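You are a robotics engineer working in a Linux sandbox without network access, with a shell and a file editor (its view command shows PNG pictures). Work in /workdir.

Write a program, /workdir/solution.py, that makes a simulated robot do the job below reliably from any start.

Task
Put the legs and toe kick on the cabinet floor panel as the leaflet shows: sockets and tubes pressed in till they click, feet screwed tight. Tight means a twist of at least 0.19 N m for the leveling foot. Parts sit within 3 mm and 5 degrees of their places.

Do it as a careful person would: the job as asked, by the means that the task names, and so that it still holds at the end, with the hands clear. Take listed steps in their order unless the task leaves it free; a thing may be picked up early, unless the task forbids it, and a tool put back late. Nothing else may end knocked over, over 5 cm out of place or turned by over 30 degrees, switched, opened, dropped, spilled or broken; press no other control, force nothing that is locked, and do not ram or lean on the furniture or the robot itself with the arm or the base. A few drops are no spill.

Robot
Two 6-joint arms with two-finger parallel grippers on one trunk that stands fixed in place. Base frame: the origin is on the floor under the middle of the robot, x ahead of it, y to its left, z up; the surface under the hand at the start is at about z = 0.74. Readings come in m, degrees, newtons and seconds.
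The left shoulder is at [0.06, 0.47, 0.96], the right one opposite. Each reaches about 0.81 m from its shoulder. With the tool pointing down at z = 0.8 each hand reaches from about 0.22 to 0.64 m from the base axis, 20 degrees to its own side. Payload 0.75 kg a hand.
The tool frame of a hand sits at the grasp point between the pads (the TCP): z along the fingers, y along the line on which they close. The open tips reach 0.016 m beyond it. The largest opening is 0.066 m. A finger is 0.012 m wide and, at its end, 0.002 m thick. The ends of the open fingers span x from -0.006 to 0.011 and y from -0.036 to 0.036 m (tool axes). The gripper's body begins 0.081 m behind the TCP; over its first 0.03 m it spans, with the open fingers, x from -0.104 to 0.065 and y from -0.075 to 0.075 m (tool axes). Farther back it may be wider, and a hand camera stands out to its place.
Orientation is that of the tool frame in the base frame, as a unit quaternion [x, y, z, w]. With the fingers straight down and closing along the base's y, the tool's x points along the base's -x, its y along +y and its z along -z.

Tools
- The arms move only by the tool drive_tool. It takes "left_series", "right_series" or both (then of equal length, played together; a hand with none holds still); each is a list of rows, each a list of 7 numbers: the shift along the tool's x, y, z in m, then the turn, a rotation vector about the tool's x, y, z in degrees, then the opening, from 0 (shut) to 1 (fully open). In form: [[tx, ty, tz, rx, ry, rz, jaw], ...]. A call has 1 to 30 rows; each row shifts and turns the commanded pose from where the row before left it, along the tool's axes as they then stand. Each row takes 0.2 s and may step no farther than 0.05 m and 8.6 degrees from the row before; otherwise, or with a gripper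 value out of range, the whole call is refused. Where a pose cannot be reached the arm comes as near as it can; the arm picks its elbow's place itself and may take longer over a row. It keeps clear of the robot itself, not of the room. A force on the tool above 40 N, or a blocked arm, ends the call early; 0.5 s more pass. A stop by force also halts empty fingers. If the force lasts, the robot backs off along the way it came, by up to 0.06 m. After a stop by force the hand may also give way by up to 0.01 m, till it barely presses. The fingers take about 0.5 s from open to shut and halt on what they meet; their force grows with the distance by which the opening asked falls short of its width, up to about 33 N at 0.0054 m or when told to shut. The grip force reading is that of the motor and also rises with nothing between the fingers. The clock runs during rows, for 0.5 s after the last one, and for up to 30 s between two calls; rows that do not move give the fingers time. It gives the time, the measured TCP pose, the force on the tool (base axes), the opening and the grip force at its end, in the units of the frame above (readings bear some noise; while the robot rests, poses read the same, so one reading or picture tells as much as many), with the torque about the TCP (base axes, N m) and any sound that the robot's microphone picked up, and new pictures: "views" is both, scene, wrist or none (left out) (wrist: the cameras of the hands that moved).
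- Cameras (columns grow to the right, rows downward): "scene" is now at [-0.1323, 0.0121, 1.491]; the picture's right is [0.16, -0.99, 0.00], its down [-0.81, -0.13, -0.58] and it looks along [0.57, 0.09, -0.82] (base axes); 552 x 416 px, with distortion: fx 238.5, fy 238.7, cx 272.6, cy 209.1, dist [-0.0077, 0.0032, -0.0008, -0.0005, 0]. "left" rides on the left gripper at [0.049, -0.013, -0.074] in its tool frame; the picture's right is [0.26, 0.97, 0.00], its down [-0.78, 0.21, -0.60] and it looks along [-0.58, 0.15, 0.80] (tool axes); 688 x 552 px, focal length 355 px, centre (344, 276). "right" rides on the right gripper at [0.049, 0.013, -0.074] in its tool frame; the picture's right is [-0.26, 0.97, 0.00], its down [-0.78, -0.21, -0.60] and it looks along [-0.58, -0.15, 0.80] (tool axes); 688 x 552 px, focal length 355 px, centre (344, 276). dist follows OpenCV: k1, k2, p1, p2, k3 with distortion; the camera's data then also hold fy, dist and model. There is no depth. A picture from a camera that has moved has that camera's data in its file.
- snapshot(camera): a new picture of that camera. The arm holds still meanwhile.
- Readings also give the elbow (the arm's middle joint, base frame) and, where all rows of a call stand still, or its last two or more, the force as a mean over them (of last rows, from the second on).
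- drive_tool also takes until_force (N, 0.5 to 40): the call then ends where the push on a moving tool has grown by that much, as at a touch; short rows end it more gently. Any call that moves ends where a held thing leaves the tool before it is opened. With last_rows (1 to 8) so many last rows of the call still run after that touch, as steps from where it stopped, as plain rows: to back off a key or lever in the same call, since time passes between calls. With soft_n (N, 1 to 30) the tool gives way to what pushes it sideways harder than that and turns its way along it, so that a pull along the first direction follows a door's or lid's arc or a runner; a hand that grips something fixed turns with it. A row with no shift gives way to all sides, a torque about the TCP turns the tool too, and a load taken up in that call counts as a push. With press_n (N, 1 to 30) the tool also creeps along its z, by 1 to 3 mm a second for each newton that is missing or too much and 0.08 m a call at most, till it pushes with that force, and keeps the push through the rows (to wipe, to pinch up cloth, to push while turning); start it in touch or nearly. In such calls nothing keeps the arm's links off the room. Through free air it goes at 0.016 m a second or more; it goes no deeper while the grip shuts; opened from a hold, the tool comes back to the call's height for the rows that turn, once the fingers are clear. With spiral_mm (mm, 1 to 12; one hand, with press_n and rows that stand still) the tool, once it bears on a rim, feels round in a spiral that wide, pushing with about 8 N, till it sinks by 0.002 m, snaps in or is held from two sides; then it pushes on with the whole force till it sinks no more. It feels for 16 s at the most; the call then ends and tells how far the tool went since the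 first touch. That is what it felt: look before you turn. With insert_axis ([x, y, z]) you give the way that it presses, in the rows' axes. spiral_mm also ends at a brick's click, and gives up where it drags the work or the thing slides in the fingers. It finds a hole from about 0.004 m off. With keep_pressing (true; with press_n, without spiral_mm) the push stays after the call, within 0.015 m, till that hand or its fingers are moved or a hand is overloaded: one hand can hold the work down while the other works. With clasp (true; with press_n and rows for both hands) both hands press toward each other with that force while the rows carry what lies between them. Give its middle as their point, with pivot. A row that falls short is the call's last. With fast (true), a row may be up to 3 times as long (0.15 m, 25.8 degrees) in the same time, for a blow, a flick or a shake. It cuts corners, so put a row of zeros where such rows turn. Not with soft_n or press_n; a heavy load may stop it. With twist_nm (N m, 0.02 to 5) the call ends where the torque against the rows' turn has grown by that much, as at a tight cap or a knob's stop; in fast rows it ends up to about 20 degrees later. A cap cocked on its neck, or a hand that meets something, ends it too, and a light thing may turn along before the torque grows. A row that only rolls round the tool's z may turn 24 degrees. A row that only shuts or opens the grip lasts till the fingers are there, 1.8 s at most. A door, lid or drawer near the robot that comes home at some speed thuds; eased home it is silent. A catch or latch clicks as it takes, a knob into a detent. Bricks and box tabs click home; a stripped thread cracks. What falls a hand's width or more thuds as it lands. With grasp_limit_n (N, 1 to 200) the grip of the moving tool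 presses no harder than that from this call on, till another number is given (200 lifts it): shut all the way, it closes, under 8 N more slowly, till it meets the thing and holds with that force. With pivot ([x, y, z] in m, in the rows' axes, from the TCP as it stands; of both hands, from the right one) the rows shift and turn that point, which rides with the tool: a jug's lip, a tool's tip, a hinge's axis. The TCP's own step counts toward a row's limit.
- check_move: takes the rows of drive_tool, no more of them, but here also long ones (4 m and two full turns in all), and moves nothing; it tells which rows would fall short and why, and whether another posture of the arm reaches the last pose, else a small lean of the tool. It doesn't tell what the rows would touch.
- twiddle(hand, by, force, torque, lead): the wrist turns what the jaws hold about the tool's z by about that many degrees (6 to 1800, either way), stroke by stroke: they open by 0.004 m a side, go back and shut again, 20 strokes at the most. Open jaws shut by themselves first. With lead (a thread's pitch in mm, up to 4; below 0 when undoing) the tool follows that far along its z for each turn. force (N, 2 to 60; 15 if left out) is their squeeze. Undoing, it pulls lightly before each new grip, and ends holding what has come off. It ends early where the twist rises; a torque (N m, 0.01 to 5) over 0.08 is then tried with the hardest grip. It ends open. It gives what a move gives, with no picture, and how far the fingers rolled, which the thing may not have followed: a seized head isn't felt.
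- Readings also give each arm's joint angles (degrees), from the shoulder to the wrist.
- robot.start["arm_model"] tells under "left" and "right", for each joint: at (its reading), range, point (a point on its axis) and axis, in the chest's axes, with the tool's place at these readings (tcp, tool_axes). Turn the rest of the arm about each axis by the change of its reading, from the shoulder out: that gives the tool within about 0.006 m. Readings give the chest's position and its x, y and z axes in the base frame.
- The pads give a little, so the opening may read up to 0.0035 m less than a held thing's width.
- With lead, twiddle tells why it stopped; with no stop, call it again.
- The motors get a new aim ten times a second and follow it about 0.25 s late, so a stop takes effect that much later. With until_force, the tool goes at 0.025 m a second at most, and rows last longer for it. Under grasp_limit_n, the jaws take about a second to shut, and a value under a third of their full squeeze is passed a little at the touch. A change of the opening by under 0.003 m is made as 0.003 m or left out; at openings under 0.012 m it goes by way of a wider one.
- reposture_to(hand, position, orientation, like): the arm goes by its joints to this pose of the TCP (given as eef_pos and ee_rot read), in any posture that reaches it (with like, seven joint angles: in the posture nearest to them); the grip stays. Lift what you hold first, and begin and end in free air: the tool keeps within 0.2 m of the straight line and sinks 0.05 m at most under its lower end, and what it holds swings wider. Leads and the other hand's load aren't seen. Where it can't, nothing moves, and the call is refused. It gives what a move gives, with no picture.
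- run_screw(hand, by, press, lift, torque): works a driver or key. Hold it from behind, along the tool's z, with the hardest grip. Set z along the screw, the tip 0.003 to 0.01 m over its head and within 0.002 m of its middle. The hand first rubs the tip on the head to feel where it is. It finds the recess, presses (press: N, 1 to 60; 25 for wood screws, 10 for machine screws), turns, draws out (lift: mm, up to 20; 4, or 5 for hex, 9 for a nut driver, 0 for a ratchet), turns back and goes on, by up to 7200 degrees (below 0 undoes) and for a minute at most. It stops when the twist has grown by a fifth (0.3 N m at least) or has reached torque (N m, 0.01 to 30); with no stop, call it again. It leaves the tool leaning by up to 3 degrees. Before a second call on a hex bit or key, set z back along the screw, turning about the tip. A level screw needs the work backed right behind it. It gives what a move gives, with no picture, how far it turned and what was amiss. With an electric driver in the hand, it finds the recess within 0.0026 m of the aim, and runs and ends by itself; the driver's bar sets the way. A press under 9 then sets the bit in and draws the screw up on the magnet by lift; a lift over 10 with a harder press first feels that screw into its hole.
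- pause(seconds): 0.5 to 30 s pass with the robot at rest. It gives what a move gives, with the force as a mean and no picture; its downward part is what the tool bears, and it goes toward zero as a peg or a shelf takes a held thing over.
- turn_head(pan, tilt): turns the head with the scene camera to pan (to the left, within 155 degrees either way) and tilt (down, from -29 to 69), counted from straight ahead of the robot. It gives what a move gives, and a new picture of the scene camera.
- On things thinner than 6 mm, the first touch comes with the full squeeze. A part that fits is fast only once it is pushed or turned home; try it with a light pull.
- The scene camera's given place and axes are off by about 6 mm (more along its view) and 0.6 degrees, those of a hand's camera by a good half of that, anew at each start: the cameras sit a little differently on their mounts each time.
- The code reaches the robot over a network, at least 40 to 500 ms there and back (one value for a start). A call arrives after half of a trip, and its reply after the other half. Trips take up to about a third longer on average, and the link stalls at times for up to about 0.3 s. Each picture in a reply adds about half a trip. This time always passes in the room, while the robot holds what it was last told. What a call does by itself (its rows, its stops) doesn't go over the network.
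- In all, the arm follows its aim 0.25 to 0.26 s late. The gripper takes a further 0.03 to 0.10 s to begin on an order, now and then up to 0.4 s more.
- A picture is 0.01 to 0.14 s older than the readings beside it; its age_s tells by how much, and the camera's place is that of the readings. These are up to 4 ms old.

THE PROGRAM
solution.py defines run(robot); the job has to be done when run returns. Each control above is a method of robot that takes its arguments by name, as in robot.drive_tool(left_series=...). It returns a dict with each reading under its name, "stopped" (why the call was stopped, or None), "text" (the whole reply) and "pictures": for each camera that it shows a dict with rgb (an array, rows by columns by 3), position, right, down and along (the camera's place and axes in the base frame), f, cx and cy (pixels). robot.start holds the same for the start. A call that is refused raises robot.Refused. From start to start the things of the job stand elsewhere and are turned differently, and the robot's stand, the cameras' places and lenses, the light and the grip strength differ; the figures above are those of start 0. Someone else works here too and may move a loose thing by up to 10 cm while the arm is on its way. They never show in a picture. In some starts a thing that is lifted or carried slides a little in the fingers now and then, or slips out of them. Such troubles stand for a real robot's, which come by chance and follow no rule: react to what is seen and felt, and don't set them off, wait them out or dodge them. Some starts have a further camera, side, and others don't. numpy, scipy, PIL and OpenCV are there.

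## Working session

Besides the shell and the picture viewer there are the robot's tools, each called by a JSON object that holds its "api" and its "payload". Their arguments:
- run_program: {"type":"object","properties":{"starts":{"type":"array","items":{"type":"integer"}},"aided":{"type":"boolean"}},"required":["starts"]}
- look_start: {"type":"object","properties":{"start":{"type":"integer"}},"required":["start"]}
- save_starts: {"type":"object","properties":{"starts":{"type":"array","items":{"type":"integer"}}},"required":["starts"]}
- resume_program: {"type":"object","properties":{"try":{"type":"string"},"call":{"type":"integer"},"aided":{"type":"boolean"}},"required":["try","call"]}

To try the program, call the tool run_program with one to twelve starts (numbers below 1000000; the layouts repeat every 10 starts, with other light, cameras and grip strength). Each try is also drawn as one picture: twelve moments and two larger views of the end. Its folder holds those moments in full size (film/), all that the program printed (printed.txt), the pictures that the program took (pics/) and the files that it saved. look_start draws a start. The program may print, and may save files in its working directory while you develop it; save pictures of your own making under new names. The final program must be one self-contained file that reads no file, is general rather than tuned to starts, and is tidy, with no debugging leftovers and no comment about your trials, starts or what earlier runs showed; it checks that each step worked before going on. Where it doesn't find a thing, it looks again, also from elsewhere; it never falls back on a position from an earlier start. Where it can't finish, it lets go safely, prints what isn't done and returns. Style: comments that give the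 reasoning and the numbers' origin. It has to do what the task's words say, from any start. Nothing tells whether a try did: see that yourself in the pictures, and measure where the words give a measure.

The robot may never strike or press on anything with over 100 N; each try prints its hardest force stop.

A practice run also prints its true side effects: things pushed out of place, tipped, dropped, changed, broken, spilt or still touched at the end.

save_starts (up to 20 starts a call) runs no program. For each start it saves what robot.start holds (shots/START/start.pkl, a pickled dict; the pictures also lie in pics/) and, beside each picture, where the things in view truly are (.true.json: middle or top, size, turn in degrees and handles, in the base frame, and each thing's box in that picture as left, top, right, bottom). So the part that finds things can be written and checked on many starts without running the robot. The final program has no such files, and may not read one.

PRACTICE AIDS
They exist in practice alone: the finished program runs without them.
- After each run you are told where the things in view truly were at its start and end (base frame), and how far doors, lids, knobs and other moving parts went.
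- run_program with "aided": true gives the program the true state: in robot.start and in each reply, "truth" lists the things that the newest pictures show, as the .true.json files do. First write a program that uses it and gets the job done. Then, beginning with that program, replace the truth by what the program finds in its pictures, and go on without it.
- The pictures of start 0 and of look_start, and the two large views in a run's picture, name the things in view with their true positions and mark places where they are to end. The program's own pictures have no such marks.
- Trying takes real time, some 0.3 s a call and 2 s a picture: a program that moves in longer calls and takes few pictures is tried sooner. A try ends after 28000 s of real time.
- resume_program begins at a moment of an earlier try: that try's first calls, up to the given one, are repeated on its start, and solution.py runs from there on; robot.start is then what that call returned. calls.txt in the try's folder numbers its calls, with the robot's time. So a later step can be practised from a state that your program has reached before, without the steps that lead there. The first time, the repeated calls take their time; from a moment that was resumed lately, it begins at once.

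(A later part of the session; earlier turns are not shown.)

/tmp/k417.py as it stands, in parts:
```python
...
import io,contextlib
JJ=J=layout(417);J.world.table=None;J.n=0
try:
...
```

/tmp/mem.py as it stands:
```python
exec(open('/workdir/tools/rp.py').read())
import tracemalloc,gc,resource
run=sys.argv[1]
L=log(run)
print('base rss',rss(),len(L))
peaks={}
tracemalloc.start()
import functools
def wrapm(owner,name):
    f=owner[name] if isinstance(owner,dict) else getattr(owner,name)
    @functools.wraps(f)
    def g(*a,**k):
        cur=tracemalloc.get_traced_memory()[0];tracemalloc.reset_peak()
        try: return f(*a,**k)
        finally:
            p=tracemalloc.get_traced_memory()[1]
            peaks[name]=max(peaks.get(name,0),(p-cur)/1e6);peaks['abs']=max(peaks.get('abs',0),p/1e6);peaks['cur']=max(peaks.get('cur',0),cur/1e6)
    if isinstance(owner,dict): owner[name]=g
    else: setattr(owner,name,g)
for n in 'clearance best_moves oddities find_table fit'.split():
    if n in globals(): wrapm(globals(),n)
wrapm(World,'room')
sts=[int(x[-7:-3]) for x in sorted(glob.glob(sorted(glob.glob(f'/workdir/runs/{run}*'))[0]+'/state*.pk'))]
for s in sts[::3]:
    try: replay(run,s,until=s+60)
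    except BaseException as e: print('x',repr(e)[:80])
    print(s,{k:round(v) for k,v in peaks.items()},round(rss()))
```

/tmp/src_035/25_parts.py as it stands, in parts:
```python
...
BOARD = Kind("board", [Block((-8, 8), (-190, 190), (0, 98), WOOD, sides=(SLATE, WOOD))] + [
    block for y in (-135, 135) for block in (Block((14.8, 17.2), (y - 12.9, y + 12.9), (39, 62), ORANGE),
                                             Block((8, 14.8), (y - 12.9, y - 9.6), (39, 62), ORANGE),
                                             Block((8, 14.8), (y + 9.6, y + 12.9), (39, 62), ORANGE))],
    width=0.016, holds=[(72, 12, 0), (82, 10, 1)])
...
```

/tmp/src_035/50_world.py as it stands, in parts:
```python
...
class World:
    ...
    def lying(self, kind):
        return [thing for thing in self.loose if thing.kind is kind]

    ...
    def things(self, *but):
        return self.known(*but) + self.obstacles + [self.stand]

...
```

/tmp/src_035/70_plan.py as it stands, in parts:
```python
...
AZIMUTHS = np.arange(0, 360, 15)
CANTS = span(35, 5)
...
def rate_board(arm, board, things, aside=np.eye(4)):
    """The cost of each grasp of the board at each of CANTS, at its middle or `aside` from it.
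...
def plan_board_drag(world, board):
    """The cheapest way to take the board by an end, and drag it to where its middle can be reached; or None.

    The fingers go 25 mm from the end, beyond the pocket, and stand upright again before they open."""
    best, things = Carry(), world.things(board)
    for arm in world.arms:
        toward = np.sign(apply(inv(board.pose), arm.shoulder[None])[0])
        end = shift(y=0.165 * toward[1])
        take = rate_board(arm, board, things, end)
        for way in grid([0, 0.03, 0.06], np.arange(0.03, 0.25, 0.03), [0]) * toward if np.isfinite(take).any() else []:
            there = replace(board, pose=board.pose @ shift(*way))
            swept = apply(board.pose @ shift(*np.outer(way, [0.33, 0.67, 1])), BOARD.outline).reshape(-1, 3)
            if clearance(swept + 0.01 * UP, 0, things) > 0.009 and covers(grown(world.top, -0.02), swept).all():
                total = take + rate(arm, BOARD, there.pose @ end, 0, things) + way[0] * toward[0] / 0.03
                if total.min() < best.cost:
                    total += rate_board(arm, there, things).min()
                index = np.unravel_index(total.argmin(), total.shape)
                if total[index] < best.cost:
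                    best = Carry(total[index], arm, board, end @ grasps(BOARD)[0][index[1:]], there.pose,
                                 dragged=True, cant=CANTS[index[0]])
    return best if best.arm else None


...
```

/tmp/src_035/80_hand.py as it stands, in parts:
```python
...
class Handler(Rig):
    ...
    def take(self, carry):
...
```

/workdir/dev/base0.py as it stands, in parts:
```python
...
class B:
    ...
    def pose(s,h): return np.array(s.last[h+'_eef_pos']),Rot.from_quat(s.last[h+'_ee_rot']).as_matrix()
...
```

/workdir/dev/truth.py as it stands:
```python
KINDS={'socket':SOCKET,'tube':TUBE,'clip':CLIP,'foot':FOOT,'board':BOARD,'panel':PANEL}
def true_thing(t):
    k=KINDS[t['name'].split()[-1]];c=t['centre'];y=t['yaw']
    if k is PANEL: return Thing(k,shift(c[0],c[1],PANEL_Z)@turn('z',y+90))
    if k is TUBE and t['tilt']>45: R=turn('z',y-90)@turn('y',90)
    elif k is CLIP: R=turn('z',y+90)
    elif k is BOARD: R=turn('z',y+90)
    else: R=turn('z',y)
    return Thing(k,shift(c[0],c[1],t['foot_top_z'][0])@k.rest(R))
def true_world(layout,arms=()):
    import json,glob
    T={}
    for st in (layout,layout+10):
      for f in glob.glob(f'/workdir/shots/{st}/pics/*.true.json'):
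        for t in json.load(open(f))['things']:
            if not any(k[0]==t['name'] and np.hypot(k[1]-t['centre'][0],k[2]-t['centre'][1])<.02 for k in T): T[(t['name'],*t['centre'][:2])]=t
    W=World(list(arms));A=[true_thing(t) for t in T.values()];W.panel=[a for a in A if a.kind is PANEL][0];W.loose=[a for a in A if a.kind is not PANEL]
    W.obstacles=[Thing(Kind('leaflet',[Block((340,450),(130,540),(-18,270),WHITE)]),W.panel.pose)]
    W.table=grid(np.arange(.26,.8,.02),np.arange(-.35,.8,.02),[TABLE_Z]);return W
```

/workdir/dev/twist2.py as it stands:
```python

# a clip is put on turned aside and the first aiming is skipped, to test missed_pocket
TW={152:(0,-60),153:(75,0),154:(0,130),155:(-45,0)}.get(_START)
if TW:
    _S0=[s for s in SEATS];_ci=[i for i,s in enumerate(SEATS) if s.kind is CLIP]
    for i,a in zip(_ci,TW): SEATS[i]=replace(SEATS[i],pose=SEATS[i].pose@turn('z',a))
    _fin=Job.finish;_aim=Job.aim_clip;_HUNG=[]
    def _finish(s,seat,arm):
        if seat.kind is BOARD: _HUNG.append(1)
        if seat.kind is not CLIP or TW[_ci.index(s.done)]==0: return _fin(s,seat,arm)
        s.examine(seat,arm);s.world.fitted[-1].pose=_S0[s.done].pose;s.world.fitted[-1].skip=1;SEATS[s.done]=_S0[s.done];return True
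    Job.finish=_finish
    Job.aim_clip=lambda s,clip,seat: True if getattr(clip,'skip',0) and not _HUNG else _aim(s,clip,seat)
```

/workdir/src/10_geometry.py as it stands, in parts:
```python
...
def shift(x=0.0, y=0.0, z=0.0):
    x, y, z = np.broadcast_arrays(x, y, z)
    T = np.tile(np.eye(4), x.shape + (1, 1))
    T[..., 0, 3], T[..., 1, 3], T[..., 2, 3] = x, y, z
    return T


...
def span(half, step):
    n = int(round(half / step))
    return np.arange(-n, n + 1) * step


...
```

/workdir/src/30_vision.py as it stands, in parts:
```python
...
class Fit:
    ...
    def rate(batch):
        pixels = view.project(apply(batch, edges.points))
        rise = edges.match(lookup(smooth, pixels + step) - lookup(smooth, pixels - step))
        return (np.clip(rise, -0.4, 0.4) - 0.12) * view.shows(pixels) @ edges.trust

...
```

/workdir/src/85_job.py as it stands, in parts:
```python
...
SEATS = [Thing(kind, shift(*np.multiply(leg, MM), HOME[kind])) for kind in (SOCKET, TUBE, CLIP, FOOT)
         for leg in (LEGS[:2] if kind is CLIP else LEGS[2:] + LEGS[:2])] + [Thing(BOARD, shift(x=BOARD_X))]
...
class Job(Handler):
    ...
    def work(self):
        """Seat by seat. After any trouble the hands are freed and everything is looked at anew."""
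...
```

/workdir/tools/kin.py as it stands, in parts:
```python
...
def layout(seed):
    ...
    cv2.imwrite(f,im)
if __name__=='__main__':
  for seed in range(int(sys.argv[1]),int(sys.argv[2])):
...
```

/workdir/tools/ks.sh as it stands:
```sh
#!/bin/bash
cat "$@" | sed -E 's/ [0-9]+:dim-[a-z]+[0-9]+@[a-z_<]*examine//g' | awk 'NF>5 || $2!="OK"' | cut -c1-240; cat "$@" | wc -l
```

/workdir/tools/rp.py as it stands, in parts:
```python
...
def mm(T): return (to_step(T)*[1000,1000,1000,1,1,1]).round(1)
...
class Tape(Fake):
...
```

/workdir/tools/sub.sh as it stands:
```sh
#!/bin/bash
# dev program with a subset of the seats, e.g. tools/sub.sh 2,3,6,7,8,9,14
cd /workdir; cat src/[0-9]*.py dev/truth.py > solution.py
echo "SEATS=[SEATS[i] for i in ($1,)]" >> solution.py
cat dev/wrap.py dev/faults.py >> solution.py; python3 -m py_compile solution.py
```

```bash
cd /workdir && cat >> /tmp/k417.py <<'EOF'
print('-----')
sty=[(l,h) for l in span(170,10) for h in (0,1)]
for i in np.argwhere(np.isfinite(take))[:30]: print(CANTS[i[0]],AZIMUTHS[i[1]],sty[i[2]],round(take[tuple(i)],1),end=' | ')
print()
for way in np.array([[.03,.03,0],[.06,.03,0],[.06,.12,0],[.06,.24,0]])*toward:
    there=replace(b,pose=b.pose@shift(*way));r=rate(arm,BOARD,there.pose@end,0,things)
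    print(way,[(AZIMUTHS[i[0]],sty[i[1]]) for i in np.argwhere(np.isfinite(r))][:8],'canted',(take+rate_board(arm,there,things,end)).min())
EOF
python3 /tmp/k417.py | sed -n '/-----/,$p' | sed 's/np.[a-z]*[0-9]*//g' | cut -c1-900; sed -n 1,66p src/80_hand.py; sed -n 100,178p src/80_hand.py
```

```text
-----
-35 90 ((-20), 1) 12.2 | -35 90 ((-10), 0) 8.7 | -35 90 ((-10), 1) 9.0 | -35 90 ((0), 0) 7.6 | -35 90 ((0), 1) 8.2 | -35 90 ((10), 0) 7.2 | -35 90 ((10), 1) 7.9 | -35 90 ((20), 0) 7.5 | -35 90 ((20), 1) 8.1 | -35 90 ((30), 1) 8.8 | -35 270 ((-30), 0) 8.4 | -35 270 ((-30), 1) 9.0 | -35 270 ((-20), 0) 7.5 | -35 270 ((-20), 1) 8.2 | -35 270 ((-10), 0) 7.1 | -35 270 ((-10), 1) 7.9 | -35 270 ((0), 0) 7.4 | -35 270 ((0), 1) 8.0 | -35 270 ((10), 0) 8.6 | -35 270 ((10), 1) 8.9 | -30 90 ((-10), 0) 10.9 | -30 90 ((-10), 1) 8.5 | -30 90 ((0), 0) 6.6 | -30 90 ((0), 1) 7.0 | -30 90 ((10), 0) 6.1 | -30 90 ((10), 1) 6.6 | -30 90 ((20), 0) 6.3 | -30 90 ((20), 1) 6.8 | -30 90 ((30), 1) 7.6 | -30 270 ((-30), 0) 7.3 | 
[-0.03  0.03  0.  ] [] canted 9.789574096204255
[-0.06  0.03  0.  ] [] canted inf
[-0.06  0.12  0.  ] [] canted 9.627719746440896
[-0.06  0.24  0.  ] [] canted 9.588550014875958


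# ---------------------------------------------------------------------------
# Taking, carrying and letting go
# ---------------------------------------------------------------------------

PADS = np.array([PAD_X, 0, 0.005])      # where the pads bear, in the tool's frame
FULL_GRIP = 200                         # lifts the limit on the squeeze


class Handler(Rig):
    def seize(self, carry):
        """Look at a part once more from close by, and shut the fingers on it."""
        world, arm, part, kind = self.world, carry.arm, carry.part, carry.part.kind
        hold = tipped(carry.cant) @ carry.hold
        arm.opening = OPEN if carry.cant else access((part.pose @ hold)[None], kind.width, world.things(part))[1][0]
        self.travel(arm, arm.joints(part.pose @ hold @ shift(z=-BACK_OFF)))
        frame, sigma, moves = shift(*part.middle), [0.004, 0.004, 0.002, 0.3, 0.3, 4], steps(0.008, 0.001)
        if kind is BOARD:
            # Seen from above, little tells how far along it the hand is.
            part.pose = self.sight_board(part, part.pose, [0.005, 0.005, 0.001, 0.3, 0.3, 1], steps(0.012, 0.002))
            frame, sigma, moves = part.pose, [0.003, 0.001, 0.001, 0.3, 0.3, 1], grid(span(0.006, 0.001), *[[0]] * 4, span(1, 1))
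        view = arm.look()
        seen = search([view], [part], world.known(part), frame, sigma, moves, blur=2)
        seen = with_tongue(view, part, world.known(part), seen)
        trace("take", kind.name, view, part, seen)
        if seen.share > 0.45:
            part.pose = seen.move @ part.pose
        elif kind is not BOARD:
            world.loose.remove(part)
            raise Trouble(f"the {kind.name} is not where it was")
        if kind is TUBE and check_ends(view, part, world.known(part)):
            raise Trouble("the tube lies the other way round")
        if kind is CLIP and abs(heading(seen.move[:3, 0])) > 30:
            raise Trouble("the clip points another way")
        T = part.pose @ hold
        stopped = arm.slide(T @ shift(z=-0.012), exact=True) or arm.settle(T, 0.0015, 2)
        # At the end of its reach the arm may fall a little short.
        check(norm((arm.here - T)[:3, 3]) > 0.005 and stopped)
        trace("at grasp", mm(inv(T) @ arm.here), arm.force)
        arm.grip(0, grasp_limit_n=FULL_GRIP)
        trace("gripped", arm.gap, arm.force)
        # The pads centre the part and lay its axis in their plane, and the board's length too.
        pose = inv(arm.here) @ part.pose @ tipped(carry.cant)
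        righting = from_step([0, 0, 0, *np.degrees(np.cross(pose[:3, 2], pose[:3, 2] * [1, 0, 1]))])
        pose = shift(*PADS) @ righting @ shift(*-PADS) @ pose
        if kind is BOARD:
            pose = pose @ turn("z", wrap(heading(pose[1]), 180))
        pose[1, 3] = 0
        arm.load = replace(part, pose=pose)
        world.loose.remove(part)
        if not arm.holds:
            raise Trouble(f"the fingers missed the {kind.name}")

    def take(self, carry):
        world, arm, kind = self.world, carry.arm, carry.part.kind
        self.seize(carry)
        # Straight up for as long as it is on a leg or close to something.
        for _ in range(5):
            stopped = arm.slide(shift(z=0.025) @ arm.here, 0.02, rest=0)
            points = apply(arm.held.pose, kind.outline)
            if stopped or min(clearance(points, 0, world.known()), points[:, 2].min() - TABLE_Z) > 0.01:
                break
        check(stopped != "out of reach" and stopped)
        self.inspect(arm)

            fits.append(replace(wider, move=wider.move @ tipping))
        seen = with_tongue(view, part, others, max(fits, key=lambda result: result.merit))
        trace("held", part.kind.name, view, part, seen, frame)
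        if seen.share < 0.45:
            raise Trouble(f"the {part.kind.name} can't be made out in the fingers")
        part = part.moved(seen.move)
        swapped = part.kind is TUBE and check_ends(view, part, others)
        arm.load = part.moved(inv(tool))
        if swapped:
            raise Trouble("the tube is held the wrong way round")
        return view

    def bring(self, arm, place, height):
        """Carry the load to this height over a place, and return the view from there."""
        for _ in range(3):
            before, T = arm.load.pose, place @ inv(arm.load.pose)
            if (table_room(T, arm.gap) < -0.004 or hand_room(T, arm.gap, self.world.things()) < -0.003
                    or arm.slack(arm.joints(T)) < -2):
                raise Trouble(f"the {arm.load.kind.name} has slid too far in the fingers")
            self.travel(arm, arm.joints(shift(z=height) @ T))
            view = self.inspect(arm)
            if norm(apply(arm.load.pose, arm.load.kind.corners) - apply(before, arm.load.kind.corners)).max() < 0.007:
                return view
        raise Trouble(f"the {arm.load.kind.name} keeps sliding in the fingers")

    def let_go(self, arm, width):
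        """Open as far as there is room round something this wide, and back off."""
        arm.load = None
        arm.grip(access(arm.here[None], width, self.world.things())[1][0])
        check(arm.back_off())
        arm.confirm_aim()

    def set_down(self, arm, place):
        self.bring(arm, place, 0.03)
        T = place @ inv(arm.load.pose)
        check(arm.slide(shift(z=0.008) @ T, exact=True) or arm.slide(shift(z=-0.002) @ T, 0.005, exact=True))
        if arm.held.pose[2, 3] > place[2, 3] + 0.002:
            arm.push(-3 * UP)
        trace("down", mm(inv(place) @ arm.held.pose), arm.force)
        self.leave_at(arm, place)

    def relocate(self, carry):
        """Bring a loose part to another place on the table."""
        arm, way = carry.arm, carry.place @ inv(carry.part.pose)
        if carry.dragged:
            self.seize(carry)
            place = way @ carry.part.pose       # the part has been seen more closely since the plan
            check(arm.slide(shift(z=0.001) @ place @ inv(arm.load.pose), 0.008))
            trace("dragged", mm(inv(place) @ arm.held.pose), arm.force, arm.gap)
            self.leave_at(arm, place)
        else:
            self.take(carry)
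            self.set_down(arm, carry.place)

    def leave_at(self, arm, place):
        part = replace(arm.load, pose=place)
        try:
            self.let_go(arm, part.kind.width)
        finally:
            self.world.loose.append(part)

    def clear_off(self, arm):
        """Get a hand out from among the things, and rid of what it holds."""
        if not arm.holds:
            arm.load = None
            arm.grip(arm.gap + 0.012)
        for _ in range(6):
            if self.world.room(arm, arm.q[None])[0] > 0.012 and arm.here[2, 3] > TABLE_Z + 0.07:
                break
            inward = 0.012 * unit((arm.shoulder - arm.here[:3, 3]) * [1, 1, 0])
            ways = [shift(z=0.025) @ arm.here, shift(*inward[:2], 0.025) @ arm.here, arm.here @ shift(z=-0.025)]
            for T in ways if arm.load else ways[::-1]:
                if arm.slide(T, 0.02) != "out of reach":
                    break
        try:
            if arm.load:
                self.set_down(arm, resting_place(self.world, arm))
        except Trouble:
            if arm.holds:
```

```bash
cd /workdir && sed -i 's/grid(\[0, 0.03, 0.06\], np.arange(0.03, 0.25, 0.03), \[0\]) \* toward if/grid(range(0, 91, 30), range(30, 241, 30), [0]) * toward * MM if/' src/70_plan.py && grep -n "range(0, 91, 30)" src/70_plan.py && timeout 300 python3 tools/kin.py 417 418 v 2>&1 | tail -5 | cut -c1-200; (timeout 500 python3 tools/kin.py 420 445 > /tmp/k1.txt 2>&1 &) ; timeout 500 python3 tools/kin.py 445 470 > /tmp/k2.txt 2>&1; sleep 8; cat /tmp/k1.txt /tmp/k2.txt | sed -E 's/ p-1:0.[123][0-9]*//g' > /tmp/k3.txt; bash tools/ks.sh /tmp/k3.txt
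```

```text
265:        for way in grid(range(0, 91, 30), range(30, 241, 30), [0]) * toward * MM if np.isfinite(take).any() else []:
   == the board left 10.3 False -30 tilts 10.0 10.0
   == the board left 0.8 True -5 tilts 0.0 0.0
   DONE the board
The legs and the toe kick are on.
417 OK n 20 13s 6:dim-tube0@sight_part<examine p-1:0.31
452 FAIL14 n 20 16s 14:no hand can bring the board
455 OK n 24 30s 3:no hand can bring the socket at the front left
460 FAIL14 n 18 19s 14:a clip's tongue can't be turned to the front
49
```

```bash
cd /workdir && sed -i 's/layout(417)/layout(int(os.environ["S"]))/' /tmp/k417.py && S=452 python3 /tmp/k417.py 2>&1 | sed '/-----/,$d' | cut -c1-200; for i in 1 2 3; do timeout 100 python3 tools/kin.py 460 461 | cut -c1-200; done
```

```text
[667.7 146.3 740.    0.    0.  168.9] [445.4  86.7 758.    0.    0.    3.5]
left inf 0 goal 0.027184311409549123 inf 24
  end -1 inf
  end 1 inf
right inf 0 goal 0.39442557598136807 inf 24
  end -1 inf
  end 1 inf
None
None
[ 0.   -0.03] 0.016 False inf inf
[ 0.   -0.06] 0.016 False inf inf
[ 0.   -0.09] 0.012 False inf inf
[ 0.   -0.12] 0.012 False inf inf
[ 0.   -0.15] 0.008 False inf inf
[ 0.   -0.18] 0.003 False inf inf
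[ 0.   -0.21] -0.002 False inf inf
[ 0.   -0.24] -0.005 False inf inf
[ 0.03 -0.03] 0.016 False inf 4.2
[ 0.03 -0.06] 0.016 False inf 3.4
[ 0.03 -0.09] 0.016 False inf 2.8
[ 0.03 -0.12] 0.016 False inf 2.7
[ 0.03 -0.15] 0.016 False inf 2.6
[ 0.03 -0.18] 0.016 False inf 2.5
[ 0.03 -0.21] 0.016 False inf 3.9
[ 0.03 -0.24] 0.016 False inf 4.9
[ 0.06 -0.03] -0.008 True inf 2.6
[ 0.06 -0.06] 0.000 True inf 1.5
[ 0.06 -0.09] 0.005 False inf 1.3
[ 0.06 -0.12] 0.012 False inf 1.1
[ 0.06 -0.15] 0.016 False inf 1.0
[ 0.06 -0.18] 0.016 False inf 1.0
[ 0.06 -0.21] 0.016 False inf 1.0
[ 0.06 -0.24] 0.016 False inf 1.0
460 OK n 19 23s p-1:0.31
460 OK n 19 23s p-1:0.25 p-1:0.31
460 OK n 19 21s p-1:0.25 p-1:0.31
```

```bash
cd /workdir && cat > /tmp/kb.py <<'EOF'
import sys;sys.argv=['x','0','0']
src=open('/workdir/tools/kin.py').read();exec(src[:src.index("if __name__=='__main__':")])
bad=0
for seed in [452]+list(range(int(os.environ['A']),int(os.environ['B']))):
    J=layout(seed);W=J.world;b=W.lying(BOARD)[0];W.loose=[b];goal=W.panel.pose@SEATS[14].pose;out=[]
    for n in (14,10,4):
        W.fitted=[replace(s) for s in SEATS[:n]]
        t=min(rate_board(a,b,W.things(b)).min() for a in J.arms)
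        d=None if np.isfinite(t) else plan_board_drag(W,b)
        out.append((round(float(t),1),d and round(float(d.cost),1)))
        if n==14 and (np.isfinite(t) or d): break
    if len(out)>1: print(seed,mm(b.pose)[[0,1,5]],mm(W.panel.pose)[[0,1,5]],out,flush=True)
EOF
(A=0 B=300 timeout 550 python3 /tmp/kb.py > /tmp/k1.txt 2>&1 &); A=500 B=800 timeout 550 python3 /tmp/kb.py > /tmp/k2.txt 2>&1; sleep 3; cat /tmp/k1.txt /tmp/k2.txt
```

```text
452 [667.7 146.3 168.9] [445.4  86.7   3.5] [(inf, None), (inf, None), (inf, None)]
452 [667.7 146.3 168.9] [445.4  86.7   3.5] [(inf, None), (inf, None), (inf, None)]
572 [672.6 143.4 170.4] [404.6 107.1   4.7] [(inf, None), (inf, None), (inf, None)]
767 [677.9 252.1 -13.8] [418.6 201.8   2.6] [(inf, None), (inf, None), (inf, None)]
```

```bash
cd /workdir && cat >> /tmp/mem.py <<'EOF'
# from the very start
R=Tape(run);R.n=0;R.until=80;R.start=dict(R.start,pictures={c:pic(R.start,c) for c in R.start['pictures']});J=Job(R);J.errors=(Trouble,)
tracemalloc.reset_peak();peaks.clear()
try: J.work()
except Stop as e: print(e)
print('start',{k:round(v) for k,v in peaks.items()},round(rss()),resource.getrusage(0).ru_maxrss//1024)
EOF
timeout 550 python3 /tmp/mem.py 033_start110 2>&1 | grep -v "^ended" | cut -c1-220 | tail -6; /usr/bin/time -v python3 tools/kin.py 400 403 2>&1 | grep -E "Maximum res|OK|FAIL"
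```

```text
348 {'clearance': 69, 'abs': 108, 'cur': 39, 'room': 2, 'best_moves': 11, 'fit': 6} 250
542 {'clearance': 69, 'abs': 108, 'cur': 39, 'room': 2, 'best_moves': 11, 'fit': 6} 251
865 {'clearance': 69, 'abs': 108, 'cur': 39, 'room': 2, 'best_moves': 11, 'fit': 6} 251
1035 {'clearance': 69, 'abs': 108, 'cur': 39, 'room': 2, 'best_moves': 11, 'fit': 6} 251
diverged at 54: snapshot drive_tool
start {'best_moves': 10, 'abs': 86, 'cur': 37, 'fit': 4, 'find_table': 0, 'clearance': 53, 'room': 4, 'oddities': 25} 260 318
```

```bash
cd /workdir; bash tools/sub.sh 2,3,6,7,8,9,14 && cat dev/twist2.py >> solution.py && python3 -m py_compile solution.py
```

```text
(no output)
```

{"api": "run_program", "payload": {"starts": [150,151,152,153,154,155], "aided": true}}

```text
start 150: the program ran to its end; ended at 588 s after 291 calls; force stops 0; side effects: none; picture: runs/036_start150/film.png
truly, at the start (base frame, m): cabinet floor panel middle [0.362, 0.261, 0.749], turned -87.0 degrees; toe kick clip middle [0.559, 0.536, 0.757], turned 7.0 degrees; toe kick clip middle [0.522, 0.626, 0.757], turned 150.0 degrees; toe kick board middle [0.54, 0.238, 0.789], turned -92.0 degrees; leg socket middle [0.41, 0.617, 0.759], turned 141.0 degrees; leg tube middle [0.46, -0.125, 0.755], turned 24.0 degrees; leveling foot middle [0.285, -0.077, 0.757], turned -24.0 degrees; leg socket middle [0.478, 0.515, 0.759], turned -111.0 degrees; leg tube middle [0.378, -0.062, 0.755], turned 160.0 degrees; leveling foot middle [0.295, -0.193, 0.757], turned -67.0 degrees; leg socket middle [0.294, 0.515, 0.759], turned -70.0 degrees; leg tube middle [0.618, 0.068, 0.755], turned -102.0 degrees; leveling foot middle [0.67, 0.21, 0.757], turned 82.0 degrees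; leg socket middle [0.299, 0.673, 0.759], turned -129.0 degrees; leg tube middle [0.628, -0.092, 0.755], turned 179.0 degrees; leveling foot middle [0.283, 0.008, 0.757], turned -122.0 degrees
truly, at the end (base frame, m): cabinet floor panel middle [0.359, 0.264, 0.749], turned -87.0 degrees; toe kick clip middle [0.279, 0.395, 0.803], turned -87.0 degrees; toe kick board middle [0.251, 0.259, 0.807], turned -87.0 degrees; leg socket middle [0.287, 0.395, 0.767], turned 93.0 degrees; leg tube middle [0.287, 0.395, 0.806], turned -88.0 degrees; leveling foot middle [0.285, -0.077, 0.757], turned -24.0 degrees; leg tube middle [0.3, 0.126, 0.806], turned -72.0 degrees; leveling foot middle [0.295, -0.193, 0.757], turned -67.0 degrees; leg socket middle [0.294, 0.515, 0.759], turned -70.0 degrees; leg tube middle [0.535, 0.046, 0.756], turned 104.0 degrees; leveling foot middle [0.67, 0.21, 0.757], turned 82.0 degrees; leg socket middle [0.299, 0.673, 0.759], turned -129.0 degrees; leg tube middle [0.628, -0.092, 0.755], turned 179.0 degrees; leveling foot middle [0.283, 0.008, 0.757], turned -122.0 degrees
While fitting the tube at the front left: the tube is not where it was
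The legs and the toe kick are on.

start 151: the program ran to its end; ended at 514 s after 280 calls; force stops 0; side effects: none; picture: runs/036_start151/film.png
truly, at the start (base frame, m): cabinet floor panel middle [0.425, 0.2, 0.749], turned -90.0 degrees; toe kick clip middle [0.309, 0.465, 0.757], turned -108.0 degrees; toe kick clip middle [0.41, 0.454, 0.757], turned -57.0 degrees; toe kick board middle [0.642, 0.173, 0.789], turned -100.0 degrees; leg socket middle [0.445, 0.597, 0.759], turned 78.0 degrees; leg tube middle [0.324, -0.242, 0.755], turned -22.0 degrees; leveling foot middle [0.537, -0.167, 0.757], turned -157.0 degrees; leg socket middle [0.296, 0.552, 0.759], turned -86.0 degrees; leg tube middle [0.335, -0.078, 0.755], turned 76.0 degrees; leveling foot middle [0.407, -0.239, 0.757], turned 152.0 degrees; leg socket middle [0.56, 0.485, 0.759], turned 61.0 degrees; leg tube middle [0.425, -0.141, 0.755], turned -96.0 degrees; leveling foot middle [0.533, -0.077, 0.757], turned 31.0 degrees; leg socket middle [0.325, 0.688, 0.759], turned 153.0 degrees; leg tube middle [0.57, -0.279, 0.755], turned -113.0 degrees; leveling foot middle [0.639, -0.138, 0.757], turned -89.0 degrees
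truly, at the end (base frame, m): cabinet floor panel middle [0.423, 0.201, 0.749], turned -90.0 degrees; toe kick clip middle [0.349, 0.335, 0.803], turned -90.0 degrees; toe kick board middle [0.315, 0.202, 0.807], turned -90.0 degrees; leg tube middle [0.324, -0.242, 0.755], turned -22.0 degrees; leveling foot middle [0.537, -0.167, 0.757], turned -157.0 degrees; leg socket middle [0.296, 0.552, 0.759], turned -86.0 degrees; leg tube middle [0.356, 0.335, 0.806], turned -161.0 degrees; leveling foot middle [0.407, -0.239, 0.757], turned 152.0 degrees; leg socket middle [0.356, 0.335, 0.766], turned 0.0 degrees; leg tube middle [0.425, -0.141, 0.755], turned -96.0 degrees; leveling foot middle [0.533, -0.077, 0.757], turned 31.0 degrees; leg socket middle [0.4, 0.708, 0.759], turned 162.0 degrees; leg tube middle [0.358, 0.065, 0.806], turned -164.0 degrees; leveling foot middle [0.639, -0.138, 0.757], turned -89.0 degrees
While fitting the socket at the front left: the socket is not where it was
The legs and the toe kick are on.

start 152: the program ran to its end; ended at 643 s after 382 calls; force stops 0; side effects: none; picture: runs/036_start152/film.png
truly, at the start (base frame, m): cabinet floor panel middle [0.416, 0.133, 0.749], turned -92.0 degrees; toe kick clip middle [0.385, 0.479, 0.757], turned -2.0 degrees; toe kick clip middle [0.434, 0.601, 0.757], turned -79.0 degrees; toe kick board middle [0.613, 0.223, 0.789], turned -84.0 degrees; leg socket middle [0.322, 0.388, 0.759], turned -13.0 degrees; leg tube middle [0.675, -0.247, 0.755], turned -21.0 degrees; leveling foot middle [0.412, -0.125, 0.757], turned -76.0 degrees; leg socket middle [0.299, 0.483, 0.759], turned 61.0 degrees; leg tube middle [0.599, -0.349, 0.755], turned -107.0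 degrees; leveling foot middle [0.634, -0.142, 0.757], turned 113.0 degrees; leg socket middle [0.477, 0.469, 0.759], turned 83.0 degrees; leg tube middle [0.636, -0.047, 0.755], turned -104.0 degrees; leveling foot middle [0.545, -0.162, 0.757], turned -128.0 degrees; leg socket middle [0.561, 0.485, 0.759], turned 168.0 degrees; leg tube middle [0.467, -0.268, 0.755], turned 58.0 degrees; leveling foot middle [0.311, -0.202, 0.757], turned -27.0 degrees
truly, at the end (base frame, m): cabinet floor panel middle [0.414, 0.135, 0.749], turned -92.0 degrees; toe kick clip middle [0.344, 0.272, 0.803], turned -92.0 degrees; toe kick board middle [0.305, 0.14, 0.807], turned -92.0 degrees; leg socket middle [0.351, 0.272, 0.767], turned -2.0 degrees; leg tube middle [0.675, -0.247, 0.755], turned -21.0 degrees; leveling foot middle [0.411, -0.129, 0.757], turned -76.0 degrees; leg socket middle [0.299, 0.483, 0.759], turned 61.0 degrees; leg tube middle [0.344, 0.003, 0.806], turned 163.0 degrees; leveling foot middle [0.634, -0.142, 0.757], turned 113.0 degrees; leg tube middle [0.636, -0.047, 0.755], turned -104.0 degrees; leveling foot middle [0.545, -0.162, 0.757], turned -128.0 degrees; leg socket middle [0.624, 0.548, 0.759], turned 159.0 degrees; leg tube middle [0.351, 0.272, 0.806], turned 133.0 degrees; leveling foot middle [0.311, -0.202, 0.757], turned -27.0 degrees
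While fitting the socket at the front right: the socket is not where it was
The legs and the toe kick are on.

start 153: the program ran to its end; ended at 699 s after 374 calls; force stops 0; side effects: none; picture: runs/036_start153/film.png
truly, at the start (base frame, m): cabinet floor panel middle [0.406, 0.228, 0.749], turned -91.0 degrees; toe kick clip middle [0.587, 0.629, 0.757], turned -155.0 degrees; toe kick clip middle [0.587, 0.463, 0.757], turned -3.0 degrees; toe kick board middle [0.636, 0.148, 0.789], turned -98.0 degrees; leg socket middle [0.333, 0.523, 0.759], turned -90.0 degrees; leg tube middle [0.387, -0.009, 0.755], turned 85.0 degrees; leveling foot middle [0.534, -0.025, 0.757], turned 161.0 degrees; leg socket middle [0.293, 0.652, 0.759], turned -78.0 degrees; leg tube middle [0.312, -0.285, 0.755], turned 59.0 degrees; leveling foot middle [0.352, -0.11, 0.757], turned -99.0 degrees; leg socket middle [0.429, 0.504, 0.759], turned -153.0 degrees; leg tube middle [0.466, -0.126, 0.755], turned -178.0 degrees; leveling foot middle [0.623, -0.119, 0.757], turned -153.0 degrees; leg socket middle [0.42, 0.593, 0.759], turned -107.0 degrees; leg tube middle [0.445, -0.251, 0.755], turned 69.0 degrees; leveling foot middle [0.614, -0.238, 0.757], turned 110.0 degrees
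truly, at the end (base frame, m): cabinet floor panel middle [0.403, 0.23, 0.749], turned -91.0 degrees; toe kick clip middle [0.332, 0.367, 0.803], turned -91.0 degrees; toe kick board middle [0.296, 0.231, 0.807], turned -91.0 degrees; leg socket middle [0.333, 0.523, 0.759], turned -90.0 degrees; leg tube middle [0.387, -0.009, 0.755], turned 85.0 degrees; leveling foot middle [0.534, -0.025, 0.757], turned 161.0 degrees; leg socket middle [0.293, 0.652, 0.759], turned -78.0 degrees; leg tube middle [0.334, 0.097, 0.806], turned 163.0 degrees; leveling foot middle [0.352, -0.11, 0.757], turned -99.0 degrees; leg socket middle [0.34, 0.367, 0.767], turned 179.0 degrees; leg tube middle [0.466, -0.126, 0.755], turned -178.0 degrees; leveling foot middle [0.623, -0.119, 0.757], turned -153.0 degrees; leg tube middle [0.34, 0.367, 0.806], turned -167.0 degrees; leveling foot middle [0.614, -0.238, 0.757], turned 110.0 degrees
The legs and the toe kick are on.

start 154: the program ran to its end; ended at 862 s after 474 calls; force stops 0; side effects: none; picture: runs/036_start154/film.png
truly, at the start (base frame, m): cabinet floor panel middle [0.419, 0.224, 0.749], turned -91.0 degrees; toe kick clip middle [0.584, 0.487, 0.757], turned 70.0 degrees; toe kick clip middle [0.476, 0.654, 0.757], turned -71.0 degrees; toe kick board middle [0.659, 0.174, 0.789], turned 88.0 degrees; leg socket middle [0.294, 0.499, 0.759], turned 173.0 degrees; leg tube middle [0.317, -0.077, 0.755], turned 1.0 degrees; leveling foot middle [0.438, -0.028, 0.757], turned 90.0 degrees; leg socket middle [0.385, 0.468, 0.759], turned 170.0 degrees; leg tube middle [0.567, -0.157, 0.755], turned 52.0 degrees; leveling foot middle [0.375, -0.191, 0.757], turned -173.0 degrees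; leg socket middle [0.492, 0.5, 0.759], turned 173.0 degrees; leg tube middle [0.398, -0.106, 0.755], turned 71.0 degrees; leveling foot middle [0.574, -0.244, 0.757], turned -3.0 degrees; leg socket middle [0.367, 0.686, 0.759], turned 164.0 degrees; leg tube middle [0.391, -0.293, 0.755], turned -84.0 degrees; leveling foot middle [0.673, -0.181, 0.757], turned 78.0 degrees
truly, at the end (base frame, m): cabinet floor panel middle [0.416, 0.226, 0.749], turned -92.0 degrees; toe kick clip middle [0.346, 0.363, 0.803], turned -91.0 degrees; toe kick clip middle [0.338, 0.094, 0.803], turned -91.0 degrees; toe kick board middle [0.308, 0.229, 0.807], turned -91.0 degrees; leg socket middle [0.294, 0.499, 0.759], turned 173.0 degrees; leg tube middle [0.354, 0.363, 0.806], turned 137.0 degrees; leveling foot middle [0.438, -0.028, 0.757], turned 90.0 degrees; leg socket middle [0.354, 0.363, 0.767], turned 178.0 degrees; leg tube middle [0.567, -0.157, 0.755], turned 52.0 degrees; leveling foot middle [0.408, -0.178, 0.759], turned -129.0 degrees; leg socket middle [0.492, 0.5, 0.759], turned 173.0 degrees; leg tube middle [0.398, -0.106, 0.755], turned 71.0 degrees; leveling foot middle [0.574, -0.244, 0.757], turned -3.0 degrees; leg socket middle [0.346, 0.093, 0.767], turned 88.0 degrees; leg tube middle [0.346, 0.094, 0.806], turned -163.0 degrees; leveling foot middle [0.673, -0.181, 0.757], turned 78.0 degrees
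While fitting the tube at the front right: the tube lies the other way round
While fitting the tube at the front right: the tube is not where it was
While fitting the board: the panel is not where it was
The legs and the toe kick are on.

start 155: the program ran to its end; ended at 769 s after 384 calls; force stops 0; side effects: none; picture: runs/036_start155/film.png
truly, at the start (base frame, m): cabinet floor panel middle [0.425, 0.1, 0.749], turned -90.0 degrees; toe kick clip middle [0.679, 0.095, 0.757], turned 115.0 degrees; toe kick clip middle [0.505, 0.495, 0.757], turned -78.0 degrees; toe kick board middle [0.601, 0.1, 0.789], turned -90.0 degrees; leg socket middle [0.406, 0.459, 0.759], turned -68.0 degrees; leg tube middle [0.462, -0.247, 0.755], turned -152.0 degrees; leveling foot middle [0.553, -0.201, 0.757], turned -149.0 degrees; leg socket middle [0.328, 0.37, 0.759], turned -160.0 degrees; leg tube middle [0.351, -0.124, 0.755], turned 80.0 degrees; leveling foot middle [0.656, -0.146, 0.757], turned -42.0 degrees; leg socket middle [0.393, 0.608, 0.759], turned 96.0 degrees; leg tube middle [0.355, -0.179, 0.755], turned -111.0 degrees; leveling foot middle [0.331, -0.25, 0.757], turned -71.0 degrees; leg socket middle [0.538, 0.415, 0.759], turned 1.0 degrees; leg tube middle [0.351, -0.337, 0.755], turned 103.0 degrees; leveling foot middle [0.513, -0.375, 0.757], turned 39.0 degrees
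truly, at the end (base frame, m): cabinet floor panel middle [0.424, 0.1, 0.749], turned -90.0 degrees; toe kick clip middle [0.351, 0.236, 0.803], turned -92.0 degrees; toe kick board middle [0.316, 0.101, 0.807], turned -90.0 degrees; leg socket middle [0.358, 0.235, 0.767], turned -90.0 degrees; leg tube middle [0.358, -0.035, 0.806], turned -135.0 degrees; leveling foot middle [0.553, -0.201, 0.757], turned -149.0 degrees; leg socket middle [0.328, 0.37, 0.759], turned -160.0 degrees; leg tube middle [0.351, -0.124, 0.755], turned 80.0 degrees; leveling foot middle [0.656, -0.146, 0.757], turned -42.0 degrees; leg socket middle [0.393, 0.608, 0.759], turned 96.0 degrees; leg tube middle [0.355, -0.179, 0.755], turned -111.0 degrees; leveling foot middle [0.331, -0.25, 0.757], turned -71.0 degrees; leg tube middle [0.358, 0.236, 0.806], turned -179.0 degrees; leveling foot middle [0.513, -0.375, 0.757], turned 39.0 degrees
The legs and the toe kick are on.
```

```bash
cd /workdir; for s in 150 151 152 153 154 155; do echo == $s; grep -E "pocket|== the board|TROUBLE|board misses" runs/036_start$s/out.txt | cut -c1-110; done; ls -la runs/036_start154/log* | head -3
```

```text
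== 150
[153 325s] TROUBLE the tube is not where it was
[254 523s] == the board left 0.2 True 0 tilts 0.0 0.0
[284 569s] board misses [ 0.7  1.3  0.  -0.4  1.3  0. ]
[286 574s] pocket -1 0 0.31
[288 578s] pocket -1 -4 0.3
== 151
[86 209s] TROUBLE the socket is not where it was
[244 455s] == the board left 3.6 True -20 tilts 10.0 10.0
[273 495s] board misses [0.2 1.4 0.  1.7 1.4 0. ]
[275 501s] pocket -1 -4 0.31
[277 505s] pocket -1 0 0.29
== 152
[71 159s] TROUBLE the socket is not where it was
[246 439s] == the board left 0.9 True -5 tilts 10.0 10.0
[278 480s] board misses [ 0.5 -0.7  0.   1.8 -0.7  0. ]
[280 486s] pocket -1 0 0.25
[282 490s] pocket -1 -56 0.99
[282 490s] == the board left 4.0 False 0 tilts 0.0 0.0
[345 585s] == the board left 0.1 True 0 tilts 0.0 0.0
[375 625s] board misses [-0.1  0.5  0.   0.2  0.5  0. ]
[377 631s] pocket -1 -4 0.32
[379 635s] pocket -1 -4 0.31
== 153
[232 449s] == the board left 4.2 True -20 tilts 10.0 10.0
[262 493s] board misses [ 2.8 -2.6  0.   0.6 -2.6  0. ]
[264 498s] pocket -1 4 -0.06
[267 510s] pocket 1 64 1.0
[267 510s] == the board left 4.7 False 0 tilts 0.0 0.0
[336 634s] == the board left 0.3 True 0 tilts 0.0 0.0
[367 679s] board misses [ 1.9 -2.   0.   1.2 -2.   0. ]
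[369 685s] pocket -1 0 0.24
[371 689s] pocket -1 0 0.23
== 154
[131 271s] TROUBLE the tube lies the other way round
[140 289s] TROUBLE the tube is not where it was
[294 558s] == the board left 4.8 True 20 tilts 20.0 20.0
[325 603s] board misses [0.6 0.3 0.  0.4 0.3 0. ]
[327 609s] pocket -1 0 0.25
[329 613s] pocket -1 132 0.53
[329 613s] == the board left 4.9 False 0 tilts 0.0 0.0
[422 764s] == the board left 0.2 True 0 tilts 0.0 0.0
[451 802s] board misses [ 0.7  0.2  0.  -0.2  0.2  0. ]
[453 808s] pocket -1 0 0.27
[455 812s] TROUBLE the panel is not where it was
[467 844s] board misses [1.3 0.4 0.  0.2 0.4 0. ]
[469 850s] pocket -1 0 0.25
[471 854s] pocket -1 -8 0.27
== 155
[233 493s] == the board left 0.7 True 0 tilts 0.0 0.0
[265 546s] board misses [ 1.7 -0.4  0.   1.8 -0.4  0. ]
[267 552s] pocket -1 -52 0.92
[267 552s] == the board right 5.2 False 0 tilts 20.0 20.0
[345 695s] == the board right 2.1 True 0 tilts 20.0 20.0
[377 752s] board misses [0.6 0.6 0.  1.1 0.6 0. ]
[379 757s] pocket -1 -4 0.32
[381 761s] pocket -1 -8 0.31
-rw-r--r-- 1 agent agent 30230214 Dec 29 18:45 runs/036_start154/log00.pk
-rw-r--r-- 1 agent agent 27773897 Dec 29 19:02 runs/036_start154/log01.pk
```

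```bash
cd /workdir && grep -E "^\[(275|277|280|282|453|455|469|471) " runs/036_start154/out.txt runs/036_start152/out.txt | grep -E "seat" | cut -c1-150; grep -E " seat " runs/036_start15*/out.txt -A1 | grep -B1 pocket | grep seat | cut -c6-130; grep -E "make way|drag" runs/036_start154/out.txt | cut -c1-150; cat tools/m.py; python3 - <<'EOF'
import cv2,numpy as np
fs=['036_start154/d0455seat.jpg','036_start154/d0471seat.jpg','036_start154/d0469seat.jpg','036_start152/d0282seat.jpg']
ims=[cv2.imread('/workdir/runs/'+f) for f in fs]
cv2.imwrite('/tmp/m.png',np.vstack([np.hstack(ims[:2]),np.hstack(ims[2:])]))
EOF
```

```text
runs/036_start154/out.txt:[453 808s] seat  share 0.56 n 382 [-0.1  0.2  1.6  0.2  0.  -0.1]
runs/036_start154/out.txt:[455 812s] seat  share 0.44 n 196 [ 0.1  0.2  1.1  0.1 -0.  -0.2]
runs/036_start154/out.txt:[469 850s] seat  share 0.50 n 302 [ 0.3  0.5  2.1  0.1 -0.1 -0. ]
runs/036_start154/out.txt:[471 854s] seat  share 0.65 n 531 [-0.  -0.6  1.   0.2 -0.2  0.1]
runs/036_start152/out.txt:[280 486s] seat  share 0.49 n 261 [ 0.5  0.8  1.3  0.  -0.1 -0.1]
runs/036_start152/out.txt:[282 490s] seat  share 0.55 n 199 [-0.3 -0.8  1.3  0.1 -0.  -0.1]
036_start150/out.txt:[286 574s] seat  share 0.57 n 384 [-0.   1.1  1.2  0.1  0.1  0.1]
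036_start150/out.txt:[288 578s] seat  share 0.67 n 257 [ 0.7  0.   1.4  0.3 -0.  -0.2]
036_start151/out.txt:[275 501s] seat  share 0.50 n 335 [-0.3  1.8  1.9  0.2 -0.   0. ]
036_start151/out.txt:[277 505s] seat  share 0.48 n 207 [-0.2 -0.8  1.7  0.2  0.1 -0.3]
036_start152/out.txt:[280 486s] seat  share 0.49 n 261 [ 0.5  0.8  1.3  0.  -0.1 -0.1]
036_start152/out.txt:[282 490s] seat  share 0.55 n 199 [-0.3 -0.8  1.3  0.1 -0.  -0.1]
036_start152/out.txt:[377 631s] seat  share 0.48 n 257 [ 0.6  1.2  2.  -0.  -0.1  0.1]
036_start152/out.txt:[379 635s] seat  share 0.56 n 202 [ 1.  -0.8  1.8  0.2  0.  -0.1]
036_start153/out.txt:[264 498s] seat  share 0.60 n 459 [-1.4  0.8  1.6  0.   0.1  0.1]
036_start153/out.txt:[267 510s] seat  share 0.61 n 232 [ 1.7 -1.3  1.2 -0.2 -0.  -0.1]
036_start153/out.txt:[369 685s] seat  share 0.52 n 272 [ 0.2  1.9  2.  -0.  -0.1 -0. ]
036_start153/out.txt:[371 689s] seat  share 0.63 n 251 [-0.3 -0.9  1.9  0.2  0.  -0.1]
036_start154/out.txt:[327 609s] seat  share 0.53 n 365 [-0.2  1.4  2.   0.2  0.  -0.1]
036_start154/out.txt:[329 613s] seat  share 0.46 n 206 [ 0.1  0.4  1.7  0.1  0.  -0.1]
036_start154/out.txt:[453 808s] seat  share 0.56 n 382 [-0.1  0.2  1.6  0.2  0.  -0.1]
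036_start154/out.txt:[469 850s] seat  share 0.50 n 302 [ 0.3  0.5  2.1  0.1 -0.1 -0. ]
036_start154/out.txt:[471 854s] seat  share 0.65 n 531 [-0.  -0.6  1.   0.2 -0.2  0.1]
036_start155/out.txt:[267 552s] seat  share 0.58 n 497 [-1.4  0.6  0.7  0.3  0.1 -0.2]
036_start155/out.txt:[379 757s] seat  share 0.49 n 413 [-2.   1.6  1.4  0.  -0.1 -0.1]
036_start155/out.txt:[381 761s] seat  share 0.61 n 349 [ 1.1 -0.3  0.1  0.  -0.1 -0. ]
import sys,glob,cv2,numpy as np
d=sorted(glob.glob(f'/workdir/runs/{sys.argv[1]}*'))[0];ims=[]
for a in sys.argv[2:]:
    n=''.join(c for c in a if c.isdigit());t=a[len(n):]
    f=sorted(glob.glob(f'{d}/d{int(n):04d}{t}*.jpg'))
    if f: ims.append(cv2.imread(f[-1]))
    else: print('none',a)
k=2 if len(ims) in (2,4) else min(3,len(ims));ims=[cv2.resize(i,(688,552)) for i in ims]
while len(ims)%k: ims.append(0*ims[0])
im=np.vstack([np.hstack(ims[i:i+k]) for i in range(0,len(ims),k)])
if k==3: im=cv2.resize(im,None,fx=.8,fy=.8,interpolation=cv2.INTER_AREA)
cv2.imwrite('/tmp/m.png',im)
```

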